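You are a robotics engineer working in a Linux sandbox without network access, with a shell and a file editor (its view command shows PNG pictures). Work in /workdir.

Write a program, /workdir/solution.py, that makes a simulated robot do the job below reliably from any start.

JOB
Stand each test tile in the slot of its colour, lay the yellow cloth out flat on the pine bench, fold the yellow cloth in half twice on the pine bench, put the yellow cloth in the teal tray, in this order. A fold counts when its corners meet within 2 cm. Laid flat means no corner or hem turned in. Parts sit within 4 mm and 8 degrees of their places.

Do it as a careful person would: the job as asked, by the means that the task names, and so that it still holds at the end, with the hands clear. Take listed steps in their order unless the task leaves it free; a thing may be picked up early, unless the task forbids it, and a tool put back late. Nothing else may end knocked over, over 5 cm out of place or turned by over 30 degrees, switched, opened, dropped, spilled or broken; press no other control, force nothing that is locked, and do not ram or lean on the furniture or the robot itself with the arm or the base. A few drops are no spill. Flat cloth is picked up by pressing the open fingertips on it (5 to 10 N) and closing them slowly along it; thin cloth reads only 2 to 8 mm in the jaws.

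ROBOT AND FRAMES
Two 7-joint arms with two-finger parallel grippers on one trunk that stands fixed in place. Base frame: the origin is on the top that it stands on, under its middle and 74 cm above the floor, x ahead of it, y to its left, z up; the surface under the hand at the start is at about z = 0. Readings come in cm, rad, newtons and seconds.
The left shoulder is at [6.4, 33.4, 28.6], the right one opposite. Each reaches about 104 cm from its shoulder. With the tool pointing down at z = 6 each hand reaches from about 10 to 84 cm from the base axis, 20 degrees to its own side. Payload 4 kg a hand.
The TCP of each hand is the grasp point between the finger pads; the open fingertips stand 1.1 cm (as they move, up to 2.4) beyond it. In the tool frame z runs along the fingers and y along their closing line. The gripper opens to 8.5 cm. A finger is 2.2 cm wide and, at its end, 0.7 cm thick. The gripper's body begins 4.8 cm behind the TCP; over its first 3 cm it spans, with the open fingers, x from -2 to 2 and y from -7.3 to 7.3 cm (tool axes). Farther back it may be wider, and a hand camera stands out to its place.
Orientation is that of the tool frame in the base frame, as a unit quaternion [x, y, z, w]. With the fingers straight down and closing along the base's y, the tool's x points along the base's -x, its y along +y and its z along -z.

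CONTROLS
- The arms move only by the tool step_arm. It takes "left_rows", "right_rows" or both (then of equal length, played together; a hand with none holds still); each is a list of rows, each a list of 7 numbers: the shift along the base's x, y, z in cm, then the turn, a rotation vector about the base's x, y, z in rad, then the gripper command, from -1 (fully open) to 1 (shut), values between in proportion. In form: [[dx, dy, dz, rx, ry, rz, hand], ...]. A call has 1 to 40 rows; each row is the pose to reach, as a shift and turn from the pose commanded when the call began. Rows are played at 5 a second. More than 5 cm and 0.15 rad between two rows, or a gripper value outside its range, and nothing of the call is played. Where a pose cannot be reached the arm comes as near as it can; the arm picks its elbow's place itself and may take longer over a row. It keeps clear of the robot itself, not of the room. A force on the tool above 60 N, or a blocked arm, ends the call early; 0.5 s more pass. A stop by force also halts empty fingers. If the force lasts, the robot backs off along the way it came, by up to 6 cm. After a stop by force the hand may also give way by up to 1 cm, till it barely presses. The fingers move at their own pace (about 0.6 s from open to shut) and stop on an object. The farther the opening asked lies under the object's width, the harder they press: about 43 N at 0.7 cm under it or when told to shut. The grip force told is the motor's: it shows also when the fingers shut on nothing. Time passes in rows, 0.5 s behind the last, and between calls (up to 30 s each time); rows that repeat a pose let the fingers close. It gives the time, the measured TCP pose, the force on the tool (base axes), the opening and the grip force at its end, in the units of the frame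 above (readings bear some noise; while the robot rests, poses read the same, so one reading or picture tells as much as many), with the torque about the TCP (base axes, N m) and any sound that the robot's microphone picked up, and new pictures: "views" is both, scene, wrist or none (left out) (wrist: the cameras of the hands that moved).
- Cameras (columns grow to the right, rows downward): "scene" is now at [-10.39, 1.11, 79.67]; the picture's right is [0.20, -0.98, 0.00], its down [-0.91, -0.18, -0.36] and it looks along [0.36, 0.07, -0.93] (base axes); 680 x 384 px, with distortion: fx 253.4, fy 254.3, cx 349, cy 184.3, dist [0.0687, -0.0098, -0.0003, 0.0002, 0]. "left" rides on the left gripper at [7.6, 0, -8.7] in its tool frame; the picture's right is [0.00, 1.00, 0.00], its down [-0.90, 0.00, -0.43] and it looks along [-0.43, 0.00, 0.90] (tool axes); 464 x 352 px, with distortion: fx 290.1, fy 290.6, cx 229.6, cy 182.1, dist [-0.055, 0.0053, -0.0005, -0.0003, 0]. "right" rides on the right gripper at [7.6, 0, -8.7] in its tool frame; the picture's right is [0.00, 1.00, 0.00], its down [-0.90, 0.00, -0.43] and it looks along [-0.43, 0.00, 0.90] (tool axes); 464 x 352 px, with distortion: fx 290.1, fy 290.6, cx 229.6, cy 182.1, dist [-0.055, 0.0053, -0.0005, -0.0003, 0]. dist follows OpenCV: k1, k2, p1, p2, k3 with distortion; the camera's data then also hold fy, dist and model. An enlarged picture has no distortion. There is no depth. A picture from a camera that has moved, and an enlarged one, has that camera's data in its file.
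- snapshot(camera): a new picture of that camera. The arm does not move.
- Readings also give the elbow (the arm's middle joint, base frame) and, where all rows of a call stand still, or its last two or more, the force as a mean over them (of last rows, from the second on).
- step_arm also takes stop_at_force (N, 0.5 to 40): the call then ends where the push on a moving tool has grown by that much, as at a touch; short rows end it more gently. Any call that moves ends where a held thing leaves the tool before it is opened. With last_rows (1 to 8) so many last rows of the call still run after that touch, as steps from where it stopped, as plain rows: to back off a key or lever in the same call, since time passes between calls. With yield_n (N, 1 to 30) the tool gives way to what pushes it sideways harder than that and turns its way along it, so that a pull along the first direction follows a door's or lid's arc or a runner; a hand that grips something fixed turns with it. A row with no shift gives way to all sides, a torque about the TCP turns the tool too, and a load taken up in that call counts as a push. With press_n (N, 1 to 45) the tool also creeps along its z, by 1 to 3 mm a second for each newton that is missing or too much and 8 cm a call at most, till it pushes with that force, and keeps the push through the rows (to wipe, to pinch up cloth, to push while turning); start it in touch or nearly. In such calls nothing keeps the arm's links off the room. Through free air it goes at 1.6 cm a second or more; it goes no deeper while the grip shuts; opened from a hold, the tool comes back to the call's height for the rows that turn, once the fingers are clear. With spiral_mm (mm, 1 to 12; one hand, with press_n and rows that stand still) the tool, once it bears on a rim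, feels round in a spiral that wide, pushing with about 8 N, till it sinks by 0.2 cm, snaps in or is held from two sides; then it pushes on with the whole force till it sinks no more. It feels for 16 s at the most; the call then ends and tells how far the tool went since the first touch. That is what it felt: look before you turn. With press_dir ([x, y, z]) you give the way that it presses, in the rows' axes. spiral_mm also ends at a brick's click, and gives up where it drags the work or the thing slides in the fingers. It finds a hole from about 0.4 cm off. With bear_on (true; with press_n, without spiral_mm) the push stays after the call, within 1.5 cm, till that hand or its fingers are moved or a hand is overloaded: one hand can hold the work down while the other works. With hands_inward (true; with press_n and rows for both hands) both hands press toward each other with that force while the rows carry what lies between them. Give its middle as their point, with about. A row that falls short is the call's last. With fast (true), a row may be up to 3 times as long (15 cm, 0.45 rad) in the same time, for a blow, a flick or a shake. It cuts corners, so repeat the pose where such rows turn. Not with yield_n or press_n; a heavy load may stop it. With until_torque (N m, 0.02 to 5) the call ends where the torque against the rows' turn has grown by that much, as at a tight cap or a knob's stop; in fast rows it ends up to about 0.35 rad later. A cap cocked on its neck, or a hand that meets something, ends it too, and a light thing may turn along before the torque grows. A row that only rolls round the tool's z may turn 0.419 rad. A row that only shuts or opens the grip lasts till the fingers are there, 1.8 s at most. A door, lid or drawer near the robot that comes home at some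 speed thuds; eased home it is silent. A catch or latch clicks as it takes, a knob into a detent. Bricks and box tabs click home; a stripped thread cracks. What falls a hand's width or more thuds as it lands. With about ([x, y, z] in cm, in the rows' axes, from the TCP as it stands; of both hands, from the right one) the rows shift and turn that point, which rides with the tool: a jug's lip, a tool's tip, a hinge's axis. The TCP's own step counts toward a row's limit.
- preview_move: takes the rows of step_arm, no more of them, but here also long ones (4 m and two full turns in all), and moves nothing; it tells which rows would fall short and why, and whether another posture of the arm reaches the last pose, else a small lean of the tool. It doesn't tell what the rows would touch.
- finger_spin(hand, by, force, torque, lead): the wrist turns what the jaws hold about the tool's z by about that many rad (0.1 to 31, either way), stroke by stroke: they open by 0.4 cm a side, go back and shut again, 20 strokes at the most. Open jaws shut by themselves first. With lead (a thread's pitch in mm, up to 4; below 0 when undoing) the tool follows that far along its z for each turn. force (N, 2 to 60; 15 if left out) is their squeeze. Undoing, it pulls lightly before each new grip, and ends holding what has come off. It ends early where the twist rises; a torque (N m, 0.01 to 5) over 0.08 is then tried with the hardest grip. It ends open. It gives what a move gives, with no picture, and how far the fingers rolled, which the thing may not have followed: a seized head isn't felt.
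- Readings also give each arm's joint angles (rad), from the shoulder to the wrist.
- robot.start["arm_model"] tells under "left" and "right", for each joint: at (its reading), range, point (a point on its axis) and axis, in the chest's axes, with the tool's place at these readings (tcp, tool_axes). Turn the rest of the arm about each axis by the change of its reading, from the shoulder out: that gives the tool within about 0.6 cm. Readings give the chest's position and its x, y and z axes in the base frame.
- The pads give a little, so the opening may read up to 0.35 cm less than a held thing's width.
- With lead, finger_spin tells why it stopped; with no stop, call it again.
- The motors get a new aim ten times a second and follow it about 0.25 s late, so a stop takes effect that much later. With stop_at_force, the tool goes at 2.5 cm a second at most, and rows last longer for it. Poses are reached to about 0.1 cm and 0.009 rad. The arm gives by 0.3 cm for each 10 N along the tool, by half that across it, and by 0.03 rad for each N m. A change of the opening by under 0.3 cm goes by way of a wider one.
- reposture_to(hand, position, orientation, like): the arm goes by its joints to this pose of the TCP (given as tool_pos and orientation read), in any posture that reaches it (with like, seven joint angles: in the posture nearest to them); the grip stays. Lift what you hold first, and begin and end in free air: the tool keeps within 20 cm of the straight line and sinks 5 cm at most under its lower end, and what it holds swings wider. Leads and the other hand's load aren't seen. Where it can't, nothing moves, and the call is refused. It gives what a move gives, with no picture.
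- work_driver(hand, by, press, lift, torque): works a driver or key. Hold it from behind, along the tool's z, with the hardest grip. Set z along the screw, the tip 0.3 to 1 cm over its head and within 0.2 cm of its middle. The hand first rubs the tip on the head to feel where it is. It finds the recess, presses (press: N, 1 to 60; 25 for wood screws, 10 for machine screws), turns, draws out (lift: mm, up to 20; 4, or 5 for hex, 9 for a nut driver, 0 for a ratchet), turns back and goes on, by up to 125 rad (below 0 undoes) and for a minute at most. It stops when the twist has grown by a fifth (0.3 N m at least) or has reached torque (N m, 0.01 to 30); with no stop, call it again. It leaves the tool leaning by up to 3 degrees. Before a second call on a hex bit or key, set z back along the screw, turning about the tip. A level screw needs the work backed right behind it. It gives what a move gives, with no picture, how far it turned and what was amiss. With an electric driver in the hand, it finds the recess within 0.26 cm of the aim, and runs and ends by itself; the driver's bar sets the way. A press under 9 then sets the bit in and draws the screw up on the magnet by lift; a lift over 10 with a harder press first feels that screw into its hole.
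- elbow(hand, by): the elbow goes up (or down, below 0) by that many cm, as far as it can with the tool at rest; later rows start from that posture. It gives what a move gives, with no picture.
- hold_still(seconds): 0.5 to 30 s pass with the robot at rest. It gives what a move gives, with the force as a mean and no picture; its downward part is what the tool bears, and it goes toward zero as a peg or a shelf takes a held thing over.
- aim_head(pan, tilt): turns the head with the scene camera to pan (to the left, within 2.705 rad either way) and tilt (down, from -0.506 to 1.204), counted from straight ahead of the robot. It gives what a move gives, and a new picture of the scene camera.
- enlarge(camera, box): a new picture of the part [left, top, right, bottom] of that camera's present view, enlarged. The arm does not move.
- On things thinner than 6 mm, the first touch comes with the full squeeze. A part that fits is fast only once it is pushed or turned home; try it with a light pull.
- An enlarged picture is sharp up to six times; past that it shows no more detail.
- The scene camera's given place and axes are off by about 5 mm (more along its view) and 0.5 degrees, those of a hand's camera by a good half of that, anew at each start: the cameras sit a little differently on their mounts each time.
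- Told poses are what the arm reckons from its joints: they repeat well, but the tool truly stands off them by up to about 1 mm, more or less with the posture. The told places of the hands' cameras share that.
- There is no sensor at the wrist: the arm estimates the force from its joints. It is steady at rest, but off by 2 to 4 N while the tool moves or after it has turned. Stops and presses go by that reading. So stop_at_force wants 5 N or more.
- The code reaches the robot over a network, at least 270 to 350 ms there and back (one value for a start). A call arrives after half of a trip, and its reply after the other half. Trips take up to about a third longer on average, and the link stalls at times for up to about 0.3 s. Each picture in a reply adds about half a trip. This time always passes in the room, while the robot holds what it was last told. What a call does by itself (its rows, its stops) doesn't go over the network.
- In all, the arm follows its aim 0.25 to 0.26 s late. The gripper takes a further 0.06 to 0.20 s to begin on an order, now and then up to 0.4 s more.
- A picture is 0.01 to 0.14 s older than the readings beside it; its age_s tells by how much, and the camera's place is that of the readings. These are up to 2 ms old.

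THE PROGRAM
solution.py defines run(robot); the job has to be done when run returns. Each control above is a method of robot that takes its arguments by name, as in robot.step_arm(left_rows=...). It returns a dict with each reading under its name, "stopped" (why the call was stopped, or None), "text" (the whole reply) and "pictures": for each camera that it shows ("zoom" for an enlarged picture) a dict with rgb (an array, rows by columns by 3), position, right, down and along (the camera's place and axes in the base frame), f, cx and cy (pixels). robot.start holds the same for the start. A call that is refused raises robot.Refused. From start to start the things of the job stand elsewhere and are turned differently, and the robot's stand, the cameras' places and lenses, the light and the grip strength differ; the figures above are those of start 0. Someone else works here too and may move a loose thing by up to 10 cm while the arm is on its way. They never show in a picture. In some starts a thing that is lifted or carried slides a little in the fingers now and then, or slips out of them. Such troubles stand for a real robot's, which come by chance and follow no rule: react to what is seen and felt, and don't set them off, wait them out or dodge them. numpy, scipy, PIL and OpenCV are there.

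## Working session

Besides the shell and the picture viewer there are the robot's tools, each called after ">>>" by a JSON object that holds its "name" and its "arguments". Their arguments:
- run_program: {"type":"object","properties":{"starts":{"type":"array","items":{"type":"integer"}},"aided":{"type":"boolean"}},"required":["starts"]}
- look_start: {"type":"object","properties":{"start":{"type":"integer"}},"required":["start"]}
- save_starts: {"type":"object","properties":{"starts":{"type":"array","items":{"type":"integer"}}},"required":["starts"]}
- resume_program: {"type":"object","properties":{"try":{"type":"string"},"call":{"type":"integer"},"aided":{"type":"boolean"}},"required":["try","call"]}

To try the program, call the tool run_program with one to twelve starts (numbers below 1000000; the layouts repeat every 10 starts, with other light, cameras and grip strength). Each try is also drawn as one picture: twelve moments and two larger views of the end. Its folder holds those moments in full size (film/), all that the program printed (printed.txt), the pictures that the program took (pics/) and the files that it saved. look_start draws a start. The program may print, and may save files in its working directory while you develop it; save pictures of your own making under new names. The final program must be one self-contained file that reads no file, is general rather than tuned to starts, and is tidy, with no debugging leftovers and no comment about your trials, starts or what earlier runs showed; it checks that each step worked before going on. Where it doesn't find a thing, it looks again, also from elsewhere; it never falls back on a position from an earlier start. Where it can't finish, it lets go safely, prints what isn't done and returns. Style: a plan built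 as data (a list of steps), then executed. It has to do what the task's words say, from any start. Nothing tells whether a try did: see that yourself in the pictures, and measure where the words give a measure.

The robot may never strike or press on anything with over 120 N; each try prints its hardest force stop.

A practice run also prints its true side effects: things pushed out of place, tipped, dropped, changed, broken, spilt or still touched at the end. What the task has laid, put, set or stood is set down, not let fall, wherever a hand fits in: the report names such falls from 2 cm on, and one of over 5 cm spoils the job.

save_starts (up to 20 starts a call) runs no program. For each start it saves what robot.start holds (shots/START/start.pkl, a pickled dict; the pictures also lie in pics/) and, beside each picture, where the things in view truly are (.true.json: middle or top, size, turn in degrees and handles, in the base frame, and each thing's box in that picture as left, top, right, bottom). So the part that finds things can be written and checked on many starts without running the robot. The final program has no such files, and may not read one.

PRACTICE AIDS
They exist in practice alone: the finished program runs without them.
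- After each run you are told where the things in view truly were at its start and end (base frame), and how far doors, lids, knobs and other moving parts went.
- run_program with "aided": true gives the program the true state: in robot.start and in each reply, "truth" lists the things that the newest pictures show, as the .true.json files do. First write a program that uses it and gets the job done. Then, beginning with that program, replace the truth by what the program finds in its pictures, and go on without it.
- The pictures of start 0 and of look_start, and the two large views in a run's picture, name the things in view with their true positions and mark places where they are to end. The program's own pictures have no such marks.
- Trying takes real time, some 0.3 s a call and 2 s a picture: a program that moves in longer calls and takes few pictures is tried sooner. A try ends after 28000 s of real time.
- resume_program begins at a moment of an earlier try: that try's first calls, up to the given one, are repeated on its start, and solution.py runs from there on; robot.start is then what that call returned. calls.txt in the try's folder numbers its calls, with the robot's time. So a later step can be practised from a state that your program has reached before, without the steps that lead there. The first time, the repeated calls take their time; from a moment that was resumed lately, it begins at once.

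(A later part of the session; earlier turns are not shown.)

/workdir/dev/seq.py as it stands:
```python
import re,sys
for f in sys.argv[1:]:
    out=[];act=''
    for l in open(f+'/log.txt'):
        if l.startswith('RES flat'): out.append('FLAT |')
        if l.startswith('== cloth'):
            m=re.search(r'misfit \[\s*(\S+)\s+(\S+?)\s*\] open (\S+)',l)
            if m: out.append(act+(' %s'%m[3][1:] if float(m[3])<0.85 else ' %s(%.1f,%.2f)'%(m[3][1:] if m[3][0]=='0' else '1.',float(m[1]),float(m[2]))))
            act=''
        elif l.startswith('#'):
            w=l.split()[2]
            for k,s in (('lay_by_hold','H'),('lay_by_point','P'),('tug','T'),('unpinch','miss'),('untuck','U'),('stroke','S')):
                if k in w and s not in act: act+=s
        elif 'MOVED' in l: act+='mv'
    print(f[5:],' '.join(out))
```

>>> {"name": "run_program", "arguments": {"starts": [84,85,86,87,88,89,90,91,92,93,94,95], "aided": true}}

```text
start 84: the program ran to its end; ended at 543 s after 162 calls; force stops 0; side effects: none; picture: runs/046_start84/film.png
truly, at the start (base frame, cm): curing rest middle [37.9, -75.8, 2.3], turned 92.0 degrees; green test tile middle [35.6, -88.8, 3.9], turned 92.0 degrees; red test tile middle [46.8, -88.4, 3.9], turned 92.0 degrees; cream test tile middle [30.0, -89.1, 3.9], turned 92.0 degrees; yellow cloth middle [23.9, -29.1, 1.7], its own corners [[25.1, -27.3, 1.4], [36.3, -29.6, 1.0], [19.9, -35.1, 0.1], [12.4, -24.5, 0.1]], 28% lying open; pine bench top [17.0, -39.2, 0.0], turned -90.0 degrees; linen tray top [45.7, -33.0, 0.4], turned 88.0 degrees; curing leaflet middle [5.8, -74.9, 13.3], turned 104.0 degrees; blue work shorts middle [40.1, 1.9, 3.4], its own corners (two of the hem, then the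 upper outer ends) [[44.7, 0.9, 0.1], [43.8, 13.8, 0.1], [33.4, 13.7, 0.6], [30.8, -1.1, 0.2]], the middle of its top edge [38.1, 9.5, 0.1], 18% lying open; curing board middle [38.1, -81.7, 0.5], turned 92.0 degrees; teal tray middle [45.7, -33.0, 1.3], turned 88.0 degrees
truly, at the end (base frame, cm): curing rest middle [37.9, -75.8, 2.3], turned 92.0 degrees; cream test tile middle [30.0, -89.1, 3.9], turned 92.0 degrees; yellow cloth middle [47.7, -33.6, 0.8], its own corners [[41.0, -40.2, 0.6], [41.0, -39.4, 0.5], [42.6, -40.6, 0.6], [41.8, -40.4, 1.2]], 27% lying open; pine bench top [17.0, -39.2, 0.0], turned -90.0 degrees; linen tray top [48.3, -33.1, 0.4], turned 90.0 degrees; blue work shorts middle [40.4, 2.1, 3.3], its own corners (two of the hem, then the upper outer ends) [[44.7, 0.9, 0.1], [43.8, 13.9, 0.1], [33.4, 13.7, 0.6], [30.8, -1.1, 0.2]], the middle of its top edge [38.1, 9.5, 0.1], 18% lying open; folded blue shorts middle [33.9, 44.5, 2.4], turned 91.0 degrees; folded blue shorts middle [34.7, 44.8, 0.8], turned 89.0 degrees; teal tray middle [48.3, -33.1, 1.3], turned 90.0 degrees
The job is done.

start 85: the program ran to its end; ended at 480 s after 145 calls; force stops 0; side effects: none; picture: runs/046_start85/film.png
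truly, at the start (base frame, cm): curing rest middle [42.7, -63.4, 2.3], turned 60.0 degrees; green test tile middle [33.7, -73.3, 3.9], turned 60.0 degrees; red test tile middle [43.4, -78.9, 3.9], turned 60.0 degrees; cream test tile middle [28.9, -70.4, 3.9], turned 60.0 degrees; blue test tile middle [38.5, -76.1, 3.9], turned 60.0 degrees; yellow cloth middle [23.9, -14.1, 1.7], its own corners [[25.1, -12.3, 1.4], [36.3, -14.5, 0.9], [19.9, -20.1, 0.1], [12.4, -9.5, 0.1]], 28% lying open; pine bench top [17.0, -24.2, 0.0], turned -90.0 degrees; linen tray top [45.5, -18.0, 0.4], turned 90.0 degrees; curing leaflet middle [9.7, -67.9, 13.3], turned 94.0 degrees; curing board middle [39.7, -68.6, 0.5], turned 60.0 degrees; teal tray middle [45.5, -18.0, 1.3], turned 90.0 degrees; blue work shorts middle [40.1, 16.9, 3.4], its own corners (two of the hem, then the upper outer ends) [[44.7, 15.9, 0.1], [43.8, 28.8, 0.1], [33.4, 28.7, 0.6], [30.8, 13.9, 0.2]], the middle of its top edge [38.1, 24.5, 0.1], 18% lying open
truly, at the end (base frame, cm): curing rest middle [42.7, -63.4, 2.3], turned 60.0 degrees; yellow cloth middle [47.2, -19.4, 0.7], its own corners [[40.9, -26.0, 1.3], [41.3, -25.6, 0.5], [40.8, -25.9, 0.5], [40.6, -25.9, 0.6]], 27% lying open; pine bench top [17.0, -24.2, 0.0], turned -90.0 degrees; linen tray top [48.2, -19.1, 0.4], turned 90.0 degrees; blue work shorts middle [40.6, 17.3, 3.2], its own corners (two of the hem, then the upper outer ends) [[44.7, 15.9, 0.1], [43.7, 29.2, 0.1], [33.3, 28.7, 0.6], [30.8, 13.9, 0.2]], the middle of its top edge [38.1, 24.6, 0.1], 18% lying open; teal tray middle [48.2, -19.1, 1.3], turned 90.0 degrees; folded blue shorts middle [33.9, 59.5, 2.4], turned 91.0 degrees; folded blue shorts middle [34.7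, 59.8, 0.8], turned 89.0 degrees
The job is done.

start 86: the program ran to its end; ended at 634 s after 205 calls; force stops 0; side effects: none; picture: runs/046_start86/film.png
truly, at the start (base frame, cm): curing rest middle [41.9, -60.8, 2.3], turned 88.0 degrees; green test tile middle [38.6, -73.7, 3.9], turned 88.0 degrees; red test tile middle [49.8, -74.1, 3.9], turned 88.0 degrees; cream test tile middle [33.0, -73.5, 3.9], turned 88.0 degrees; blue test tile middle [44.2, -73.9, 3.9], turned 88.0 degrees; yellow cloth middle [23.9, -14.1, 1.7], its own corners [[25.1, -12.3, 1.4], [36.4, -14.5, 0.9], [19.9, -20.1, 0.1], [12.4, -9.5, 0.1]], 28% lying open; pine bench top [17.0, -24.2, 0.0], turned -90.0 degrees; linen tray top [45.5, -18.0, 0.4], turned 90.0 degrees; teal tray middle [45.5, -18.0, 1.3], turned 90.0 degrees; curing leaflet middle [13.5, -63.6, 13.3], turned 87.0 degrees; curing board middle [41.7, -66.8, 0.5], turned 88.0 degrees; blue work shorts middle [40.1, 16.9, 3.4], its own corners (two of the hem, then the upper outer ends) [[44.7, 15.9, 0.1], [43.8, 28.8, 0.1], [33.4, 28.7, 0.6], [30.8, 13.9, 0.2]], the middle of its top edge [38.1, 24.5, 0.1], 18% lying open
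truly, at the end (base frame, cm): curing rest middle [41.9, -60.8, 2.3], turned 88.0 degrees; green test tile middle [38.6, -73.7, 3.9], turned 88.0 degrees; red test tile middle [49.8, -74.1, 3.9], turned 88.0 degrees; cream test tile middle [33.0, -73.5, 3.9], turned 88.0 degrees; blue test tile middle [44.2, -73.9, 3.9], turned 88.0 degrees; yellow cloth middle [31.9, -14.8, 0.2], its own corners [[45.4, -28.8, 0.3], [18.7, -26.8, 1.4], [18.0, -0.8, 0.1], [45.7, -2.0, 0.1]], 98% lying open; pine bench top [17.0, -24.2, 0.0], turned -90.0 degrees; linen tray top [46.3, -42.2, 0.4], turned 91.0 degrees; curing board middle [41.7, -66.8, 0.5], turned 88.0 degrees; curing leaflet middle [13.5, -63.6, 13.3], turned 87.0 degrees; teal tray middle [46.3, -42.2, 1.3], turned 91.0 degrees; blue work shorts middle [40.1, 16.9, 3.4], its own corners (two of the hem, then the upper outer ends) [[44.7, 15.9, 0.1], [43.8, 28.8, 0.1], [33.4, 28.7, 0.6], [30.8, 13.9, 0.2]], the middle of its top edge [38.1, 24.5, 0.1], 18% lying open
Could not lay the cloth out flat: time cap.
Not done: lay the cloth out flat; draw the cloth square; fold the cloth in half; fold the cloth in half again; slide the tray back; put the cloth in the tray.

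start 87: the program ran to its end; ended at 639 s after 195 calls; force stops 0; side effects: none; picture: runs/046_start87/film.png
truly, at the start (base frame, cm): curing rest middle [39.8, -63.8, 2.3], turned 96.0 degrees; green test tile middle [38.4, -77.0, 3.9], turned 96.0 degrees; red test tile middle [49.5, -75.8, 3.9], turned 96.0 degrees; cream test tile middle [32.8, -77.5, 3.9], turned 96.0 degrees; blue test tile middle [43.9, -76.4, 3.9], turned 96.0 degrees; yellow cloth middle [23.9, -14.1, 1.7], its own corners [[25.1, -12.3, 1.4], [36.3, -14.5, 0.9], [19.9, -20.1, 0.1], [12.4, -9.5, 0.1]], 28% lying open; pine bench top [17.0, -24.2, 0.0], turned -90.0 degrees; linen tray top [46.8, -17.4, 0.4], turned 92.0 degrees; curing leaflet middle [7.5, -63.2, 13.3], turned 80.0 degrees; teal tray middle [46.8, -17.4, 1.3], turned 92.0 degrees; blue work shorts middle [40.1, 16.9, 3.4], its own corners (two of the hem, then the upper outer ends) [[44.7, 15.9, 0.1], [43.8, 28.8, 0.1], [33.4, 28.7, 0.6], [30.8, 13.9, 0.2]], the middle of its top edge [38.1, 24.5, 0.1], 18% lying open; curing board middle [40.4, -69.7, 0.5], turned 96.0 degrees
truly, at the end (base frame, cm): curing rest middle [39.8, -63.8, 2.3], turned 96.0 degrees; green test tile middle [38.4, -77.0, 3.9], turned 96.0 degrees; cream test tile middle [32.8, -77.5, 3.9], turned 96.0 degrees; yellow cloth middle [46.6, -17.7, 0.7], its own corners [[40.9, -24.3, 0.5], [40.8, -23.9, 2.1], [40.3, -24.3, 1.0], [40.3, -24.2, 0.9]], 27% lying open; pine bench top [17.0, -24.2, 0.0], turned -90.0 degrees; linen tray top [47.7, -17.4, 0.4], turned 90.0 degrees; teal tray middle [47.7, -17.4, 1.3], turned 90.0 degrees; blue work shorts middle [40.3, 17.0, 3.3], its own corners (two of the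 hem, then the upper outer ends) [[44.7, 15.9, 0.1], [43.8, 28.8, 0.1], [33.4, 28.7, 0.6], [30.8, 13.9, 0.2]], the middle of its top edge [38.1, 24.5, 0.1], 18% lying open; curing board middle [40.4, -69.7, 0.5], turned 96.0 degrees
Could not put the cloth in the tray: time cap.
Not done: put the cloth in the tray.

start 88: the program ran to its end; ended at 584 s after 178 calls; force stops 0; side effects: none; picture: runs/046_start88/film.png
truly, at the start (base frame, cm): curing rest middle [38.5, -77.0, 2.3], turned 88.0 degrees; green test tile middle [35.3, -90.0, 3.9], turned 88.0 degrees; red test tile middle [46.5, -90.3, 3.9], turned 88.0 degrees; cream test tile middle [29.7, -89.8, 3.9], turned 88.0 degrees; blue test tile middle [40.9, -90.1, 3.9], turned 88.0 degrees; yellow cloth middle [23.9, -29.1, 1.7], its own corners [[25.1, -27.3, 1.4], [36.5, -29.5, 0.9], [19.9, -35.1, 0.1], [12.4, -24.5, 0.1]], 28% lying open; pine bench top [17.0, -39.2, 0.0], turned -90.0 degrees; linen tray top [45.9, -34.2, 0.4], turned 93.0 degrees; curing leaflet middle [3.4, -68.5, 13.3], turned 105.0 degrees; blue work shorts middle [40.1, 1.9, 3.4], its own corners (two of the hem, then the upper outer ends) [[44.7, 0.9, 0.1], [43.8, 13.8, 0.1], [33.4, 13.7, 0.6], [30.8, -1.1, 0.2]], the middle of its top edge [38.1, 9.5, 0.1], 18% lying open; teal tray middle [45.9, -34.2, 1.3], turned 93.0 degrees; curing board middle [38.3, -83.0, 0.5], turned 88.0 degrees
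truly, at the end (base frame, cm): curing rest middle [38.5, -77.0, 2.3], turned 88.0 degrees; cream test tile middle [29.7, -89.8, 3.9], turned 88.0 degrees; yellow cloth middle [46.9, -35.5, 0.7], its own corners [[41.2, -42.0, 0.5], [40.6, -41.9, 0.8], [40.3, -41.9, 0.6], [40.5, -42.1, 0.6]], 27% lying open; pine bench top [17.0, -39.2, 0.0], turned -90.0 degrees; linen tray top [47.9, -35.2, 0.4], turned 90.0 degrees; blue work shorts middle [40.3, 2.0, 3.3], its own corners (two of the hem, then the upper outer ends) [[44.7, 0.9, 0.1], [43.8, 13.8, 0.1], [33.4, 13.7, 0.6], [30.8, -1.1, 0.2]], the middle of its top edge [38.1, 9.5, 0.1], 18% lying open; folded blue shorts middle [33.9, 44.5, 2.4], turned 91.0 degrees; folded blue shorts middle [34.7, 44.8, 0.8], turned 89.0 degrees; teal tray middle [47.9, -35.2, 1.3], turned 90.0 degrees
The job is done.

start 89: the program ran to its end; ended at 339 s after 105 calls; force stops 0; side effects: none; picture: runs/046_start89/film.png
truly, at the start (base frame, cm): curing rest middle [38.6, -63.2, 2.3], turned 84.0 degrees; green test tile middle [34.3, -75.8, 3.9], turned 84.0 degrees; red test tile middle [45.5, -77.1, 3.9], turned 84.0 degrees; cream test tile middle [28.8, -75.2, 3.9], turned 84.0 degrees; blue test tile middle [39.9, -76.4, 3.9], turned 84.0 degrees; yellow cloth middle [23.9, -14.1, 1.7], its own corners [[25.1, -12.3, 1.4], [36.3, -14.5, 0.9], [19.9, -20.1, 0.1], [12.4, -9.5, 0.1]], 28% lying open; pine bench top [17.0, -24.2, 0.0], turned -90.0 degrees; linen tray top [46.8, -18.6, 0.4], turned 92.0 degrees; curing leaflet middle [1.5, -63.5, 13.3], turned 71.0 degrees; curing board middle [37.9, -69.2, 0.5], turned 84.0 degrees; blue work shorts middle [40.1, 16.9, 3.4], its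 own corners (two of the hem, then the upper outer ends) [[44.7, 15.9, 0.1], [43.8, 28.8, 0.1], [33.4, 28.7, 0.6], [30.8, 13.9, 0.2]], the middle of its top edge [38.1, 24.5, 0.1], 18% lying open; teal tray middle [46.8, -18.6, 1.3], turned 92.0 degrees
truly, at the end (base frame, cm): curing rest middle [38.6, -63.2, 2.3], turned 84.0 degrees; green test tile middle [34.3, -75.8, 3.9], turned 84.0 degrees; cream test tile middle [28.8, -75.2, 3.9], turned 84.0 degrees; yellow cloth middle [47.2, -18.4, 0.7], its own corners [[40.5, -24.5, 0.5], [40.9, -24.6, 0.5], [40.7, -24.8, 2.0], [40.4, -24.6, 0.5]], 27% lying open; pine bench top [17.0, -24.2, 0.0], turned -90.0 degrees; linen tray top [48.1, -18.5, 0.4], turned 90.0 degrees; blue work shorts middle [40.3, 17.0, 3.3], its own corners (two of the hem, then the upper outer ends) [[44.7, 15.9, 0.1], [43.8, 28.8, 0.1], [33.4, 28.7, 0.6], [30.8, 13.9, 0.2]], the middle of its top edge [38.1, 24.5, 0.1], 18% lying open; teal tray middle [48.1, -18.5, 1.3], turned 90.0 degrees; folded blue shorts middle [33.9, 59.5, 2.4], turned 91.0 degrees; folded blue shorts middle [34.7, 59.8, 0.8], turned 89.0 degrees
The job is done.

start 90: the program ran to its end; ended at 656 s after 215 calls; force stops 0; side effects: none; picture: runs/046_start90/film.png
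truly, at the start (base frame, cm): curing rest middle [38.8, -63.7, 2.3], turned 99.0 degrees; green test tile middle [38.0, -77.0, 3.9], turned 99.0 degrees; red test tile middle [49.1, -75.3, 3.9], turned 99.0 degrees; cream test tile middle [32.5, -77.9, 3.9], turned 99.0 degrees; blue test tile middle [43.6, -76.2, 3.9], turned 99.0 degrees; yellow cloth middle [23.9, -14.1, 1.7], its own corners [[25.1, -12.3, 1.4], [36.3, -14.5, 0.9], [19.9, -20.1, 0.1], [12.4, -9.5, 0.1]], 28% lying open; pine bench top [17.0, -24.2, 0.0], turned -90.0 degrees; linen tray top [46.9, -17.4, 0.4], turned 89.0 degrees; curing leaflet middle [3.8, -61.2, 13.3], turned 95.0 degrees; teal tray middle [46.9, -17.4, 1.3], turned 89.0 degrees; curing board middle [39.7, -69.7, 0.5], turned 99.0 degrees; blue work shorts middle [40.1, 16.9, 3.4], its own corners (two of the hem, then the upper outer ends) [[44.7, 15.9, 0.1], [43.8, 28.8, 0.1], [33.4, 28.7, 0.6], [30.8, 13.9, 0.2]], the middle of its top edge [38.1, 24.5, 0.1], 18% lying open
truly, at the end (base frame, cm): curing rest middle [38.8, -63.7, 2.3], turned 99.0 degrees; red test tile middle [49.1, -75.3, 3.9], turned 99.0 degrees; blue test tile middle [43.6, -76.2, 3.9], turned 99.0 degrees; yellow cloth middle [24.0, -11.9, 0.7], its own corners [[29.2, -11.3, 0.1], [20.2, -29.1, 0.1], [40.0, -10.2, 0.1], [24.5, -1.2, 0.1]], 58% lying open; pine bench top [17.0, -24.2, 0.0], turned -90.0 degrees; linen tray top [47.0, -43.4, 0.4], turned 90.0 degrees; blue work shorts middle [40.3, 17.0, 3.3], its own corners (two of the hem, then the upper outer ends) [[44.7, 15.9, 0.1], [43.8, 28.9, 0.1], [33.4, 28.7, 0.6], [30.8, 13.9, 0.2]], the middle of its top edge [38.1, 24.5, 0.1], 18% lying open; teal tray middle [47.0, -43.4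, 1.3], turned 90.0 degrees; curing leaflet middle [3.8, -61.2, 13.3], turned 95.0 degrees; curing board middle [39.7, -69.7, 0.5], turned 99.0 degrees
Could not fold the cloth in half again: the cloth does not lie square.
Could not lay the cloth out flat: time cap.
Not done: lay the cloth out flat; draw the cloth square; fold the cloth in half; fold the cloth in half again; slide the tray back; put the cloth in the tray.

start 91: the program ran to its end; ended at 626 s after 201 calls; force stops 0; side effects: none; picture: runs/046_start91/film.png
truly, at the start (base frame, cm): curing rest middle [37.5, -77.3, 2.3], turned 85.0 degrees; green test tile middle [33.5, -90.0, 3.9], turned 85.0 degrees; red test tile middle [44.7, -91.0, 3.9], turned 85.0 degrees; cream test tile middle [27.9, -89.4, 3.9], turned 85.0 degrees; blue test tile middle [39.1, -90.5, 3.9], turned 85.0 degrees; yellow cloth middle [23.9, -29.1, 1.7], its own corners [[25.1, -27.3, 1.4], [36.3, -29.5, 0.9], [19.9, -35.1, 0.1], [12.4, -24.5, 0.1]], 28% lying open; pine bench top [17.0, -39.2, 0.0], turned -90.0 degrees; linen tray top [46.8, -30.9, 0.4], turned 93.0 degrees; curing leaflet middle [9.0, -81.8, 13.3], turned 91.0 degrees; blue work shorts middle [40.1, 1.9, 3.4], its own corners (two of the hem, then the upper outer ends) [[44.7, 0.9, 0.1], [43.8, 13.8, 0.1], [33.4, 13.7, 0.6], [30.8, -1.1, 0.2]], the middle of its top edge [38.1, 9.5, 0.1], 18% lying open; curing board middle [36.9, -83.3, 0.5], turned 85.0 degrees; teal tray middle [46.8, -30.9, 1.3], turned 93.0 degrees
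truly, at the end (base frame, cm): curing rest middle [37.5, -77.3, 2.3], turned 85.0 degrees; yellow cloth middle [34.9, -29.6, 0.1], its own corners [[21.6, -15.1, 0.1], [20.8, -41.9, 0.1], [47.9, -44.4, 0.3], [49.1, -16.9, 0.7]], 99% lying open; pine bench top [17.0, -39.2, 0.0], turned -90.0 degrees; linen tray top [46.7, -58.0, 0.4], turned 90.0 degrees; blue work shorts middle [40.1, 1.9, 3.4], its own corners (two of the hem, then the upper outer ends) [[44.7, 0.9, 0.1], [43.8, 13.8, 0.1], [33.4, 13.7, 0.6], [30.8, -1.1, 0.2]], the middle of its top edge [38.1, 9.5, 0.1], 18% lying open; teal tray middle [46.7, -58.0, 1.3], turned 90.0 degrees; curing leaflet middle [9.0, -81.8, 13.3], turned 91.0 degrees; curing board middle [36.9, -83.3, 0.5], turned 85.0 degrees
Could not draw the cloth square: time cap.
Not done: draw the cloth square; fold the cloth in half; fold the cloth in half again; slide the tray back; put the cloth in the tray.

start 92: the program ran to its end; ended at 535 s after 164 calls; force stops 0; side effects: none; picture: runs/046_start92/film.png
truly, at the start (base frame, cm): curing rest middle [41.4, -61.9, 2.3], turned 82.0 degrees; green test tile middle [36.8, -74.4, 3.9], turned 82.0 degrees; red test tile middle [47.9, -76.0, 3.9], turned 82.0 degrees; cream test tile middle [31.2, -73.6, 3.9], turned 82.0 degrees; blue test tile middle [42.3, -75.2, 3.9], turned 82.0 degrees; yellow cloth middle [23.9, -14.1, 1.7], its own corners [[25.1, -12.3, 1.4], [36.4, -14.5, 0.9], [19.9, -20.1, 0.1], [12.4, -9.5, 0.1]], 28% lying open; pine bench top [17.0, -24.2, 0.0], turned -90.0 degrees; linen tray top [45.5, -18.0, 0.4], turned 90.0 degrees; curing leaflet middle [10.6, -63.7, 13.3], turned 100.0 degrees; teal tray middle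 [45.5, -18.0, 1.3], turned 90.0 degrees; blue work shorts middle [40.1, 16.9, 3.4], its own corners (two of the hem, then the upper outer ends) [[44.7, 15.9, 0.1], [43.8, 28.8, 0.1], [33.4, 28.7, 0.6], [30.8, 13.9, 0.2]], the middle of its top edge [38.1, 24.5, 0.1], 18% lying open; curing board middle [40.5, -67.9, 0.5], turned 82.0 degrees
truly, at the end (base frame, cm): curing rest middle [41.4, -61.9, 2.3], turned 82.0 degrees; yellow cloth middle [46.6, -18.5, 0.8], its own corners [[40.7, -24.9, 0.5], [40.5, -25.1, 1.0], [40.5, -25.4, 1.2], [41.2, -24.7, 1.7]], 26% lying open; pine bench top [17.0, -24.2, 0.0], turned -90.0 degrees; linen tray top [47.7, -17.8, 0.4], turned 90.0 degrees; blue work shorts middle [40.3, 17.0, 3.3], its own corners (two of the hem, then the upper outer ends) [[44.7, 15.9, 0.1], [43.8, 28.9, 0.1], [33.4, 28.7, 0.6], [30.8, 13.9, 0.2]], the middle of its top edge [38.1, 24.5, 0.1], 18% lying open; teal tray middle [47.7, -17.8, 1.3], turned 90.0 degrees; folded blue shorts middle [33.9, 59.5, 2.4], turned 91.0 degrees; folded blue shorts middle [34.7, 59.8, 0.8], turned 89.0 degrees
The job is done.

start 93: the program ran to its end; ended at 372 s after 113 calls; force stops 0; side effects: none; picture: runs/046_start93/film.png
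truly, at the start (base frame, cm): curing rest middle [42.1, -60.9, 2.3], turned 88.0 degrees; green test tile middle [38.8, -73.8, 3.9], turned 88.0 degrees; red test tile middle [50.0, -74.2, 3.9], turned 88.0 degrees; cream test tile middle [33.2, -73.6, 3.9], turned 88.0 degrees; blue test tile middle [44.4, -74.0, 3.9], turned 88.0 degrees; yellow cloth middle [23.9, -14.1, 1.7], its own corners [[25.1, -12.3, 1.4], [36.3, -14.5, 0.9], [19.9, -20.1, 0.1], [12.4, -9.5, 0.1]], 28% lying open; pine bench top [17.0, -24.2, 0.0], turned -90.0 degrees; linen tray top [47.2, -14.5, 0.4], turned 89.0 degrees; curing leaflet middle [8.7, -62.9, 13.3], turned 109.0 degrees; curing board middle [41.9, -66.9, 0.5], turned 88.0 degrees; blue work shorts middle [40.1, 16.9, 3.4], its own corners (two of the hem, then the upper outer ends) [[44.7, 15.9, 0.1], [43.8, 28.8, 0.1], [33.4, 28.7, 0.6], [30.8, 13.9, 0.2]], the middle of its top edge [38.1, 24.5, 0.1], 18% lying open; teal tray middle [47.2, -14.5, 1.3], turned 89.0 degrees
truly, at the end (base frame, cm): curing rest middle [42.1, -60.9, 2.3], turned 88.0 degrees; cream test tile middle [33.2, -73.6, 3.9], turned 88.0 degrees; yellow cloth middle [46.9, -14.6, 0.7], its own corners [[40.6, -20.9, 1.2], [40.6, -20.8, 0.5], [40.4, -21.2, 0.5], [40.5, -21.0, 0.6]], 27% lying open; pine bench top [17.0, -24.2, 0.0], turned -90.0 degrees; linen tray top [47.7, -14.1, 0.4], turned 90.0 degrees; blue work shorts middle [40.4, 17.0, 3.3], its own corners (two of the hem, then the upper outer ends) [[44.7, 15.9, 0.1], [43.8, 28.9, 0.1], [33.4, 28.7, 0.6], [30.8, 13.9, 0.2]], the middle of its top edge [38.1, 24.5, 0.1], 18% lying open; folded blue shorts middle [33.9, 59.5, 2.4], turned 91.0 degrees; folded blue shorts middle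 [34.7, 59.8, 0.8], turned 89.0 degrees; teal tray middle [47.7, -14.1, 1.3], turned 90.0 degrees
The job is done.

start 94: the program ran to its end; ended at 652 s after 194 calls; force stops 0; side effects: none; picture: runs/046_start94/film.png
truly, at the start (base frame, cm): curing rest middle [37.9, -75.8, 2.3], turned 92.0 degrees; green test tile middle [35.6, -88.8, 3.9], turned 92.0 degrees; red test tile middle [46.8, -88.4, 3.9], turned 92.0 degrees; cream test tile middle [30.0, -89.1, 3.9], turned 92.0 degrees; blue test tile middle [41.2, -88.6, 3.9], turned 92.0 degrees; yellow cloth middle [23.9, -29.1, 1.7], its own corners [[25.1, -27.3, 1.4], [36.3, -29.6, 1.0], [19.9, -35.1, 0.1], [12.4, -24.5, 0.1]], 28% lying open; pine bench top [17.0, -39.2, 0.0], turned -90.0 degrees; linen tray top [45.7, -33.0, 0.4], turned 88.0 degrees; curing leaflet middle [5.8, -74.9, 13.3], turned 104.0 degrees; blue work shorts middle [40.1, 1.9, 3.4], its own corners (two of the hem, then the upper outer ends) [[44.7, 0.9, 0.1], [43.8, 13.8, 0.1], [33.4, 13.7, 0.6], [30.8, -1.1, 0.2]], the middle of its top edge [38.1, 9.5, 0.1], 18% lying open; curing board middle [38.1, -81.7, 0.5], turned 92.0 degrees
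truly, at the end (base frame, cm): curing rest middle [37.9, -75.8, 2.3], turned 92.0 degrees; green test tile middle [35.6, -88.8, 3.9], turned 92.0 degrees; red test tile middle [46.8, -88.4, 3.9], turned 92.0 degrees; cream test tile middle [30.0, -89.1, 3.9], turned 92.0 degrees; blue test tile middle [41.2, -88.6, 3.9], turned 92.0 degrees; yellow cloth middle [40.5, -26.1, 0.2], its own corners [[46.8, -39.6, 0.4], [46.3, -39.3, 0.3], [25.8, -22.0, 0.1], [26.0, -22.1, 1.1]], 52% lying open; pine bench top [17.0, -39.2, 0.0], turned -90.0 degrees; linen tray top [45.7, -57.1, 0.4], turned 90.0 degrees; blue work shorts middle [40.5, 2.1, 3.2], its own corners (two of the hem, then the upper outer ends) [[44.7, 0.9, 0.1], [43.8, 14.0, 0.1], [33.3, 13.7, 0.6], [30.8, -1.1, 0.2]], the middle of its top edge [38.1, 9.5, 0.1], 18% lying open; teal tray middle [45.7, -57.1, 1.3], turned 90.0 degrees
Could not fold the cloth in half again: the cloth does not lie square.
Could not fold the cloth in half: time cap.
Not done: fold the cloth in half; fold the cloth in half again; slide the tray back; put the cloth in the tray.

start 95: the program ran to its end; ended at 653 s after 202 calls; force stops 0; side effects: none; picture: runs/046_start95/film.png
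truly, at the start (base frame, cm): curing rest middle [42.7, -63.4, 2.3], turned 60.0 degrees; green test tile middle [33.7, -73.3, 3.9], turned 60.0 degrees; red test tile middle [43.4, -78.9, 3.9], turned 60.0 degrees; cream test tile middle [28.9, -70.4, 3.9], turned 60.0 degrees; blue test tile middle [38.6, -76.1, 3.9], turned 60.0 degrees; yellow cloth middle [23.9, -14.1, 1.7], its own corners [[25.1, -12.3, 1.4], [36.4, -14.5, 0.9], [19.9, -20.1, 0.1], [12.4, -9.5, 0.1]], 28% lying open; pine bench top [17.0, -24.2, 0.0], turned -90.0 degrees; linen tray top [45.5, -18.0, 0.4], turned 90.0 degrees; curing leaflet middle [9.7, -67.9, 13.3], turned 94.0 degrees; teal tray middle [45.5, -18.0, 1.3], turned 90.0 degrees; blue work shorts middle [40.1, 16.9, 3.4], its own corners (two of the hem, then the upper outer ends) [[44.7, 15.9, 0.1], [43.8, 28.8, 0.1], [33.4, 28.7, 0.6], [30.8, 13.9, 0.2]], the middle of its top edge [38.1, 24.5, 0.1], 18% lying open; curing board middle [39.7, -68.6, 0.5], turned 60.0 degrees
truly, at the end (base frame, cm): curing rest middle [42.7, -63.4, 2.3], turned 60.0 degrees; cream test tile middle [28.9, -70.4, 3.9], turned 60.0 degrees; yellow cloth middle [40.3, -10.0, 0.2], its own corners [[46.9, -23.8, 0.4], [25.9, -6.0, 0.1], [25.9, -6.5, 0.1], [45.4, -22.5, 0.7]], 52% lying open; pine bench top [17.0, -24.2, 0.0], turned -90.0 degrees; linen tray top [45.5, -40.0, 0.4], turned 90.0 degrees; blue work shorts middle [40.6, 17.2, 3.2], its own corners (two of the hem, then the upper outer ends) [[44.7, 15.9, 0.1], [43.7, 29.1, 0.1], [33.3, 28.7, 0.6], [30.8, 13.9, 0.2]], the middle of its top edge [38.1, 24.6, 0.1], 18% lying open; teal tray middle [45.5, -40.0, 1.3], turned 90.0 degrees
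Could not fold the cloth in half again: time cap.
Not done: fold the cloth in half again; slide the tray back; put the cloth in the tray.
```

```bash
cd /workdir; for k in 84 85 86 87 88 89 90 91 92 93 94 95; do echo "--- $k"; grep ^RES runs/046_start$k/log.txt | cut -c1-200; done
```

```text
--- 84
RES flat 12 349.4 open 0.97 sides [26.5, 27.4, 26.8, 27.2] diag 38.1 38.3 z [0.4, 0.3, 0.1, 0.5]
RES fold1 384.6 top-bottom R,L [[0.2, -0.2], [-0.3, -0.3]] open 0.52 sides [26.9, 0.3, 26.9, 0.6] d
RES fold2 484.6 spread 2.8 BO BI TI TO [[1.6, -0.7, 0.2], [-0.8, 0.9, 0.1], [-0.8, 0.0, 0.2], [-0.1, -0.3, 0.8]]
RES stow 537.3 spread 2.0 BO BI TI TO [[1.0, -0.5, 0.6], [-0.6, 0.8, 0.5], [-0.6, -0.1, 0.6], [0.2, -0.2, 1.2]] corners off tray middle [-6.7 -7. ]
--- 85
RES flat 9 241.2 open 0.97 sides [26.5, 27.3, 27.1, 27.3] diag 38.8 37.7 z [0.7, 0.9, 0.1, 0.5]
RES fold1 327.1 top-bottom R,L [[0.2, 1.1], [0.1, -0.1]] open 0.53 sides [26.4, 1.1, 27.6, 0.7] d
RES fold2 423.8 spread 1.4 BO BI TI TO [[0.9, 0.2, 0.1], [-0.0, -0.1, 0.1], [-0.5, 0.0, 0.1], [-0.2, -0.1, 0.9]]
RES stow 474.6 spread 1.0 BO BI TI TO [[0.4, 0.2, 0.5], [-0.1, -0.0, 0.5], [-0.3, -0.0, 0.6], [0.0, -0.1, 1.3]] corners off tray middle [-7.3 -6.8]
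--- 86
RES flat FAILED Trouble('time cap')
RES flat 23 628.9 open 0.98 sides [26.8, 26.0, 27.7, 26.8] diag 39.2 36.7 z [0.3, 1.4, 0.1, 0.1]
--- 87
RES flat 15 424.5 open 0.99 sides [26.3, 27.2, 26.9, 27.2] diag 38.1 38.0 z [0.1, 1.3, 0.7, 0.9]
RES fold1 498.8 top-bottom R,L [[0.2, 0.3], [0.3, -0.5]] open 0.52 sides [26.6, 1.8, 27.3, 0.6] d
RES fold2 587.8 spread 2.0 BO BI TI TO [[0.6, -0.2, 0.1], [-0.5, 0.1, 0.4], [-0.5, -0.1, 0.5], [0.3, 0.2, 2.0]]
RES stow FAILED Trouble('time cap')
RES stow 634.2 spread 1.7 BO BI TI TO [[0.3, -0.1, 0.5], [-0.3, -0.0, 0.9], [-0.3, -0.1, 1.0], [0.2, 0.3, 2.2]] corners off tray middle [-7.1 -6.8]
--- 88
RES flat 14 379.9 open 0.96 sides [26.8, 27.2, 26.9, 27.2] diag 37.6 38.9 z [0.1, 0.1, 0.1, 0.1]
RES fold1 472.9 top-bottom R,L [[0.3, 0.8], [-0.1, -0.3]] open 0.52 sides [26.4, 0.4, 27.5, 0.8] d
RES fold2 518.6 spread 1.7 BO BI TI TO [[1.0, -0.2, 0.1], [-0.4, 0.1, 0.1], [-0.6, 0.3, 0.1], [-0.1, -0.1, 0.5]]
RES stow 579.5 spread 0.9 BO BI TI TO [[0.5, -0.0, 0.5], [-0.2, -0.1, 0.6], [-0.4, 0.1, 0.6], [-0.1, 0.1, 0.8]] corners off tray middle [-7.2 -6.8]
--- 89
RES flat 8 200.2 open 0.98 sides [27.2, 26.9, 27.1, 26.8] diag 38.4 38.0 z [0.1, 0.1, 0.9, 1.0]
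RES fold1 243.8 top-bottom R,L [[0.0, 0.4], [0.0, 0.0]] open 0.51 sides [0.4, 26.9, 1.1, 27.3] d
RES fold2 284.6 spread 1.4 BO BI TI TO [[0.4, -0.1, 0.1], [-0.2, 0.1, 0.1], [-0.3, 0.1, 0.1], [0.1, -0.2, 1.4]]
RES stow 334.5 spread 1.5 BO BI TI TO [[0.3, 0.0, 0.5], [-0.1, 0.1, 0.5], [-0.2, 0.0, 0.5], [0.1, -0.2, 2.0]] corners off tray middle [-7.5 -6.1]
--- 90
RES flat 13 336.1 open 0.98 sides [27.4, 27.3, 27.0, 27.0] diag 38.9 38.0 z [0.8, 0.1, 0.1, 0.2]
RES fold1 426.4 top-bottom R,L [[-0.2, 0.2], [0.3, 0.9]] open 0.52 sides [27.7, 0.3, 27.0, 1.2] d
RES fold2 FAILED Askew('the cloth does not lie square')
RES fold2 544.9 spread 2.6 BO BI TI TO [[0.7, -0.6, 0.1], [-0.6, 0.1, 0.1], [-0.9, 1.2, 0.2], [0.7, -0.7, 1.1]]
RES flat FAILED Trouble('time cap')
RES flat 25 651.1 open 0.58 sides [19.9, 27.4, 17.9, 11.1] diag 10.9 28.2 z [0.1, 0.1, 0.1, 0.1]
--- 91
RES flat 23 583.4 open 0.99 sides [26.8, 27.1, 26.7, 27.5] diag 39.3 37.1 z [0.1, 0.1, 0.3, 0.9]
RES draw the cloth square FAILED Trouble('time cap')
--- 92
RES flat 15 397.4 open 0.97 sides [27.4, 26.6, 26.9, 26.3] diag 38.0 37.8 z [0.1, 0.5, 0.1, 0.7]
RES fold1 438.6 top-bottom R,L [[0.3, -0.1], [0.4, -0.5]] open 0.51 sides [0.5, 26.9, 0.9, 26.5] d
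RES fold2 478.7 spread 1.2 BO BI TI TO [[0.4, 0.0, 0.1], [-0.5, 0.2, 0.6], [-0.3, -0.3, 0.7], [0.4, 0.1, 1.3]]
RES stow 530.1 spread 1.3 BO BI TI TO [[-0.0, 0.1, 0.5], [-0.2, -0.1, 1.0], [-0.2, -0.4, 1.2], [0.5, 0.3, 1.7]] corners off tray middle [-7.  -7.2]
--- 93
RES flat 7 201.2 open 0.97 sides [27.3, 27.3, 27.1, 26.4] diag 38.7 37.8 z [0.4, 0.8, 0.1, 1.1]
RES fold1 258.4 top-bottom R,L [[0.5, 0.4], [-0.1, 0.1]] open 0.52 sides [27.1, 0.8, 27.4, 0.2] d
RES fold2 314.3 spread 0.8 BO BI TI TO [[0.4, 0.2, 0.1], [-0.2, -0.2, 0.1], [-0.1, 0.0, 0.2], [-0.0, -0.1, 0.7]]
RES stow 366.9 spread 0.8 BO BI TI TO [[0.1, 0.2, 0.5], [-0.1, -0.2, 0.5], [-0.0, -0.0, 0.6], [0.1, 0.1, 1.2]] corners off tray middle [-7.2 -6.9]
--- 94
RES flat 8 253.6 open 0.97 sides [27.3, 27.4, 27.2, 27.2] diag 38.5 38.6 z [0.1, 0.1, 0.2, 0.1]
RES fold1 293.2 top-bottom R,L [[-0.2, 0.1], [-0.1, 0.3]] open 0.52 sides [0.2, 27.3, 0.8, 27.1] d
RES fold2 FAILED Askew('the cloth does not lie square')
RES fold2 338.8 spread 24.5 BO BI TI TO [[8.5, -8.0, 0.2], [9.0, -8.4, 0.2], [-8.7, 8.1, 0.1], [-8.9, 8.3, 0.7]]
RES flat 25 611.5 open 0.99 sides [27.6, 26.6, 27.4, 27.2] diag 38.5 38.4 z [0.3, 0.1, 0.4, 0.5]
RES fold1 FAILED Trouble('time cap')
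RES fold1 647.4 top-bottom R,L [[0.1, -0.6], [0.1, -0.2]] open 0.52 sides [0.6, 26.8, 1.0, 27.2] d
--- 95
RES flat 19 466.3 open 0.97 sides [27.0, 27.7, 26.1, 27.1] diag 39.0 37.1 z [0.1, 0.2, 0.1, 1.4]
RES fold1 552.4 top-bottom R,L [[0.1, 1.8], [0.1, 0.8]] open 0.51 sides [27.1, 0.8, 26.2, 1.8] d
RES fold2 FAILED Trouble('time cap')
RES fold2 648.5 spread 27.5 BO BI TI TO [[9.4, -7.8, 0.7], [10.9, -9.1, 0.4], [-10.1, 8.7, 0.1], [-10.1, 8.2, 0.1]]
```

```bash
cd /workdir; python3 dev/seq.py runs/046_start* | cut -c1-900; cat dev/hooks.py | head -120
```

```text
046_start84  .28 P .30  .30 H .41 H .43 H .46 H .55 miss .54 H .85(2.3,0.46) T .93(1.2,0.37) T .97(0.8,0.15) T .97(0.7,0.13) FLAT |  .97(0.7,0.12)  .97(0.6,0.12)  .52  .52 miss .51  .27  .27  .27  .27
046_start85  .28 P .33  .33 H .48 H .60 H .91(1.1,0.18) T .96(1.2,0.17) T .97(0.6,0.08) T .97(0.5,0.09) FLAT |  .97(0.7,0.06)  .99(0.6,0.08)  1.(0.7,0.08)  1.(0.6,0.09)  .53  .53 miss .49  .27  .27  .27  .27
046_start86  .28 P .26  .26 H .40 H .33 H .33 P .24 miss .25 miss .25 P .33 P .20 P .27 H .68 H .90(0.9,0.86) T .98(0.9,0.10) T .98(0.9,0.09) T .99(1.0,0.10) T .97(1.1,0.12) U .97(1.1,0.08) T .99(1.1,0.09) S .98(1.1,0.08) U .98(1.6,0.08) T .98(1.4,0.08) FLAT | FLAT |
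046_start87  .28 P .23  .23 H .40 H .40 P .43 H .53 H .67 H .79 T .88(1.2,0.29) T .91(1.1,0.29) S .89(1.0,0.24) T .90(0.8,0.26) U .95(0.8,0.13) T .99(0.5,0.10) FLAT |  .99(0.5,0.09)  .98(0.6,0.11)  .98(0.5,0.08)  .98(0.5,0.07)  .52  .52 miss .51  .27  .27  .27
046_start88  .28 P .32  .32  .32 H .44 H .53 H .54 H .87(1.2,0.24) T .93(1.4,0.25) T .93(0.7,0.21) S .92(0.8,0.19) T .93(1.0,0.18) U .92(0.8,0.19) T .96(0.8,0.09) FLAT |  .96(0.8,0.08)  .99(0.8,0.09)  .99(0.7,0.12)  1.(0.7,0.09)  .52  .52  .27  .27  .27  .27
046_start89  .28 P .48  .48 H .60 H .79 T .93(0.8,0.17) T .97(0.8,0.18) T .98(0.6,0.11) FLAT |  .98(0.6,0.10)  .98(0.6,0.11)  .51  .51  .27  .27  .27  .27
046_start90  .28 P .32  .32 H .42 H .49 H .54 H .67 H .63 H .84 T .96(0.9,0.21) T .97(0.8,0.17) S .96(0.7,0.12) T .98(0.7,0.10) FLAT |  .98(0.6,0.09)  .98(0.5,0.10)  .99(0.4,0.13)  .99(0.4,0.10)  .52  .52 miss .51 miss .51  .27  .27 P .30 H .43 FLAT | FLAT |
046_start91  .28 P .33  .33 P .19 P .32 P .38 H .39 H .46 H .87(1.5,0.74) T .98(0.6,0.18) T .98(0.4,0.14) T .96(0.5,0.17) T .99(0.6,0.13) U .98(1.7,0.19) T .97(0.9,0.15) S .97(0.9,0.18) U .97(1.0,0.14) T .97(0.8,0.15) T .99(0.8,0.10) T .99(0.9,0.14) U .99(0.9,0.14) T .98(0.9,0.13) T .99(0.8,0.15) FLAT |  .99(0.8,0.15)  .99(0.8,0.12)
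046_start92  .28 P .34  .34 H .70 H .50 H .64 H .69 H .79 T .89(3.1,0.60) T .94(3.0,0.60) S .95(2.6,0.26) T .96(1.0,0.12) U .96(2.1,0.15) T .97(1.3,0.09) S .97(0.9,0.12) FLAT |  .97(0.9,0.12)  .97(0.9,0.12)  .51  .51  .27  .27  .27  .26
046_start93  .28 P .31  .31 H .69 H .69 H .92(1.4,0.26) T .97(0.6,0.12) FLAT |  .97(0.7,0.15)  .97(0.6,0.14)  .97(0.5,0.14)  .52  .52  .27  .27  .27  .27
046_start94  .28 P .41  .41 H .41 miss .41 H .77 T .96(0.9,0.21) T .97(0.3,0.12) FLAT |  .97(0.4,0.11)  .97(0.4,0.11)  .52  .52 miss .50  .50 H .53 H .77 T .85(1.3,0.80) T .90(0.8,0.72) S .93(0.8,0.36) T .94(0.7,0.29) U .90(1.1,0.39) T .95(0.8,0.27) S .95(0.7,0.31) U .88(1.2,0.31) T .99(0.6,0.10) FLAT |  .99(0.6,0.07)  .99(0.5,0.08)
046_start95  .28 P .36  .36 H .48 H .34 H .38 H .62 miss .58 H .79 T .92(0.9,0.20) T .97(0.9,0.36) S .97(1.6,0.41) T .97(0.6,0.17) U .92(0.8,0.28) T .96(0.4,0.12) S .96(0.8,0.24) U .92(0.8,0.23) T .95(0.3,0.17) T .97(0.6,0.11) FLAT |  .97(0.5,0.12)  .99(0.6,0.12)  1.(0.6,0.10)  1.(0.6,0.11)  .51  .51 miss .51
# ---- dev hooks
import json as _json, traceback as _tb, time as _time
_LOG = open('log.txt', 'w')
def log(*a):
    print(*a, file=_LOG, flush=True)
_TRUTH = {}
def true_corners():
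    t = _TRUTH.get('yellow cloth'); return np.array(t['own_corners']) if t else None
def cloth_text():
    t = _TRUTH.get('yellow cloth')
    if not t: return ''
    c = np.array(t['own_corners']); d = lambda i, j: np.linalg.norm(c[i] - c[j])
    return 'open %.2f sides %s diag %.1f %.1f z %s' % (t['lies_open'], [round(float(d(i, (i + 1) % 4)), 1) for i in range(4)], d(0, 2), d(1, 3), c[:, 2].tolist())
_call = Rig.call
def _logged(self, control, **k):
    try: r = _call(self, control, **k)
    except self.robot.Refused as e: log('REFUSED', control, str(e)[:200]); raise
    self.n = getattr(self, 'n', 0) + 1
    if control == 'preview_move':
        log('   > preview', self.n, r['text'][:330].replace('\n', ' | ')); return r
    for t in r.get('truth') or []:
        old = _TRUTH.get(t['name']); _TRUTH[t['name']] = t
        if old and 'centre' in t and t['name'] != 'yellow cloth' and (length(np.subtract(t['centre'], old['centre'])) > 0.15 or t.get('tilt') != old.get('tilt')):
            log('      moved', t['name'], old['centre'], '->', t['centre'], t.get('yaw'), t.get('tilt'))
    who = [f.name for f in _tb.extract_stack() if f.name not in ('_logged', 'press', 'play', 'move', 'travel', 'wrapper', '<module>', '<lambda>')][-2:]
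    c = true_corners()
    log('#%d %.1f' % (self.n, self.state['t']), '/'.join(who), *['%s%s g%.2f F%.0f' % (h[0], (self.measured(h)[:6].round(2)).tolist(), self.gap(h), self.state[h + '_wrist_force'][2]) for h in HANDS if h + '_rows' in k],
        c.tolist() if c is not None and who[-1] in ('gather', 'raise_ridge', 'pinch_layers', 'pinch', 'unpinch', 'carry', 'release', 'stow', 'look', 'tug', 'draw_into_tray', 'scoop', 'untuck', 'stroke') else '', 'STOP ' + r['stopped'][:200] if r.get('stopped') else '')
    for h in HANDS:
        q, e = self.state[h + '_joint angles'], np.array(self.state[h + '_elbow'])
        off = length(e - arm_points(h, self.aim[h])[0][9])
        if control == 'reposture_to' and h == k['hand']: log('      REPO', np.round(q, 1).tolist(), e.round().tolist(), np.round(k['like'], 1).tolist(), self.measured(h).round(1).tolist())
        if h + '_rows' in k and (abs(q[0]) > 2.3 or abs(q[2]) > 2.3 or abs(q[4]) > 2.3 or e[0] < 0 or r.get('stopped')): log('      POST', h, np.round(q, 1).tolist(), e.round().tolist())
    if 'short' in (r.get('text') or '') or 'spiral_mm' in k: log('      TEXT', [l for l in r['text'].split('\n') if 'short' in l], [np.round(self.state[h + '_elbow']).tolist() for h in HANDS])
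    return r
Rig.call = _logged
_find = Job.find
def _found(self, thing, yaws=None):
    p = _find(self, thing, yaws); r = p.rectangle()
    if thing == 'cloth':
        self.k = getattr(self, 'k', 0) + 1
        cv2.imwrite('c%02d.png' % self.k, draw_patch(p.picture, p, true=true_corners(), half=22))
        log('== cloth', self.k, 't', self.rig.state['t'], r[0].round(1), r[2].round(1), 'misfit', np.round([Quadrangle(p).bluntness, Quadrangle(p).waviness], 2), cloth_text())
    else: log('== tray', r[0].round(2), round(np.degrees(heading(r[1])), 1), r[2].round(1), _TRUTH.get('teal tray', {}).get('centre'), _TRUTH.get('teal tray', {}).get('yaw'))
    return p
Job.find = _found
def _spy(name, show):
    f = globals()[name]
    def wrapper(*a, **k):
        t0 = _time.process_time(); r = f(*a, **k); log('   >', name, show(r, *a), '(%.1fs)' % (_time.process_time() - t0)); return r
    globals()[name] = wrapper
_spy('tile_in', lambda t, p, c, *a: (c, t and (t.middle.round(2).tolist(), round(float(np.degrees(t.angle % PI)), 1), t.top), [_TRUTH.get(c + ' test tile', {}).get(k) for k in ('centre', 'yaw', 'tilt')]))
_spy('rest_in', lambda r, *a: (r and (r[0].middle.round(2).tolist(), round(float(np.degrees(r[0].angle)), 1), len(r[1])), [_TRUTH.get('curing rest', {}).get(k) for k in ('centre', 'yaw')]))
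_spy('camera_error', lambda r, *a: r if r is None else r.round(4).tolist())
_spy('rest_unmoved', lambda r, *a: r)
_un = Patch.unmoved
def _unm(self, p, slack):
    r = _un(self, p, slack)
    if not r: log('   > MOVED?', self.colour)
    return r
Patch.unmoved = _unm
```

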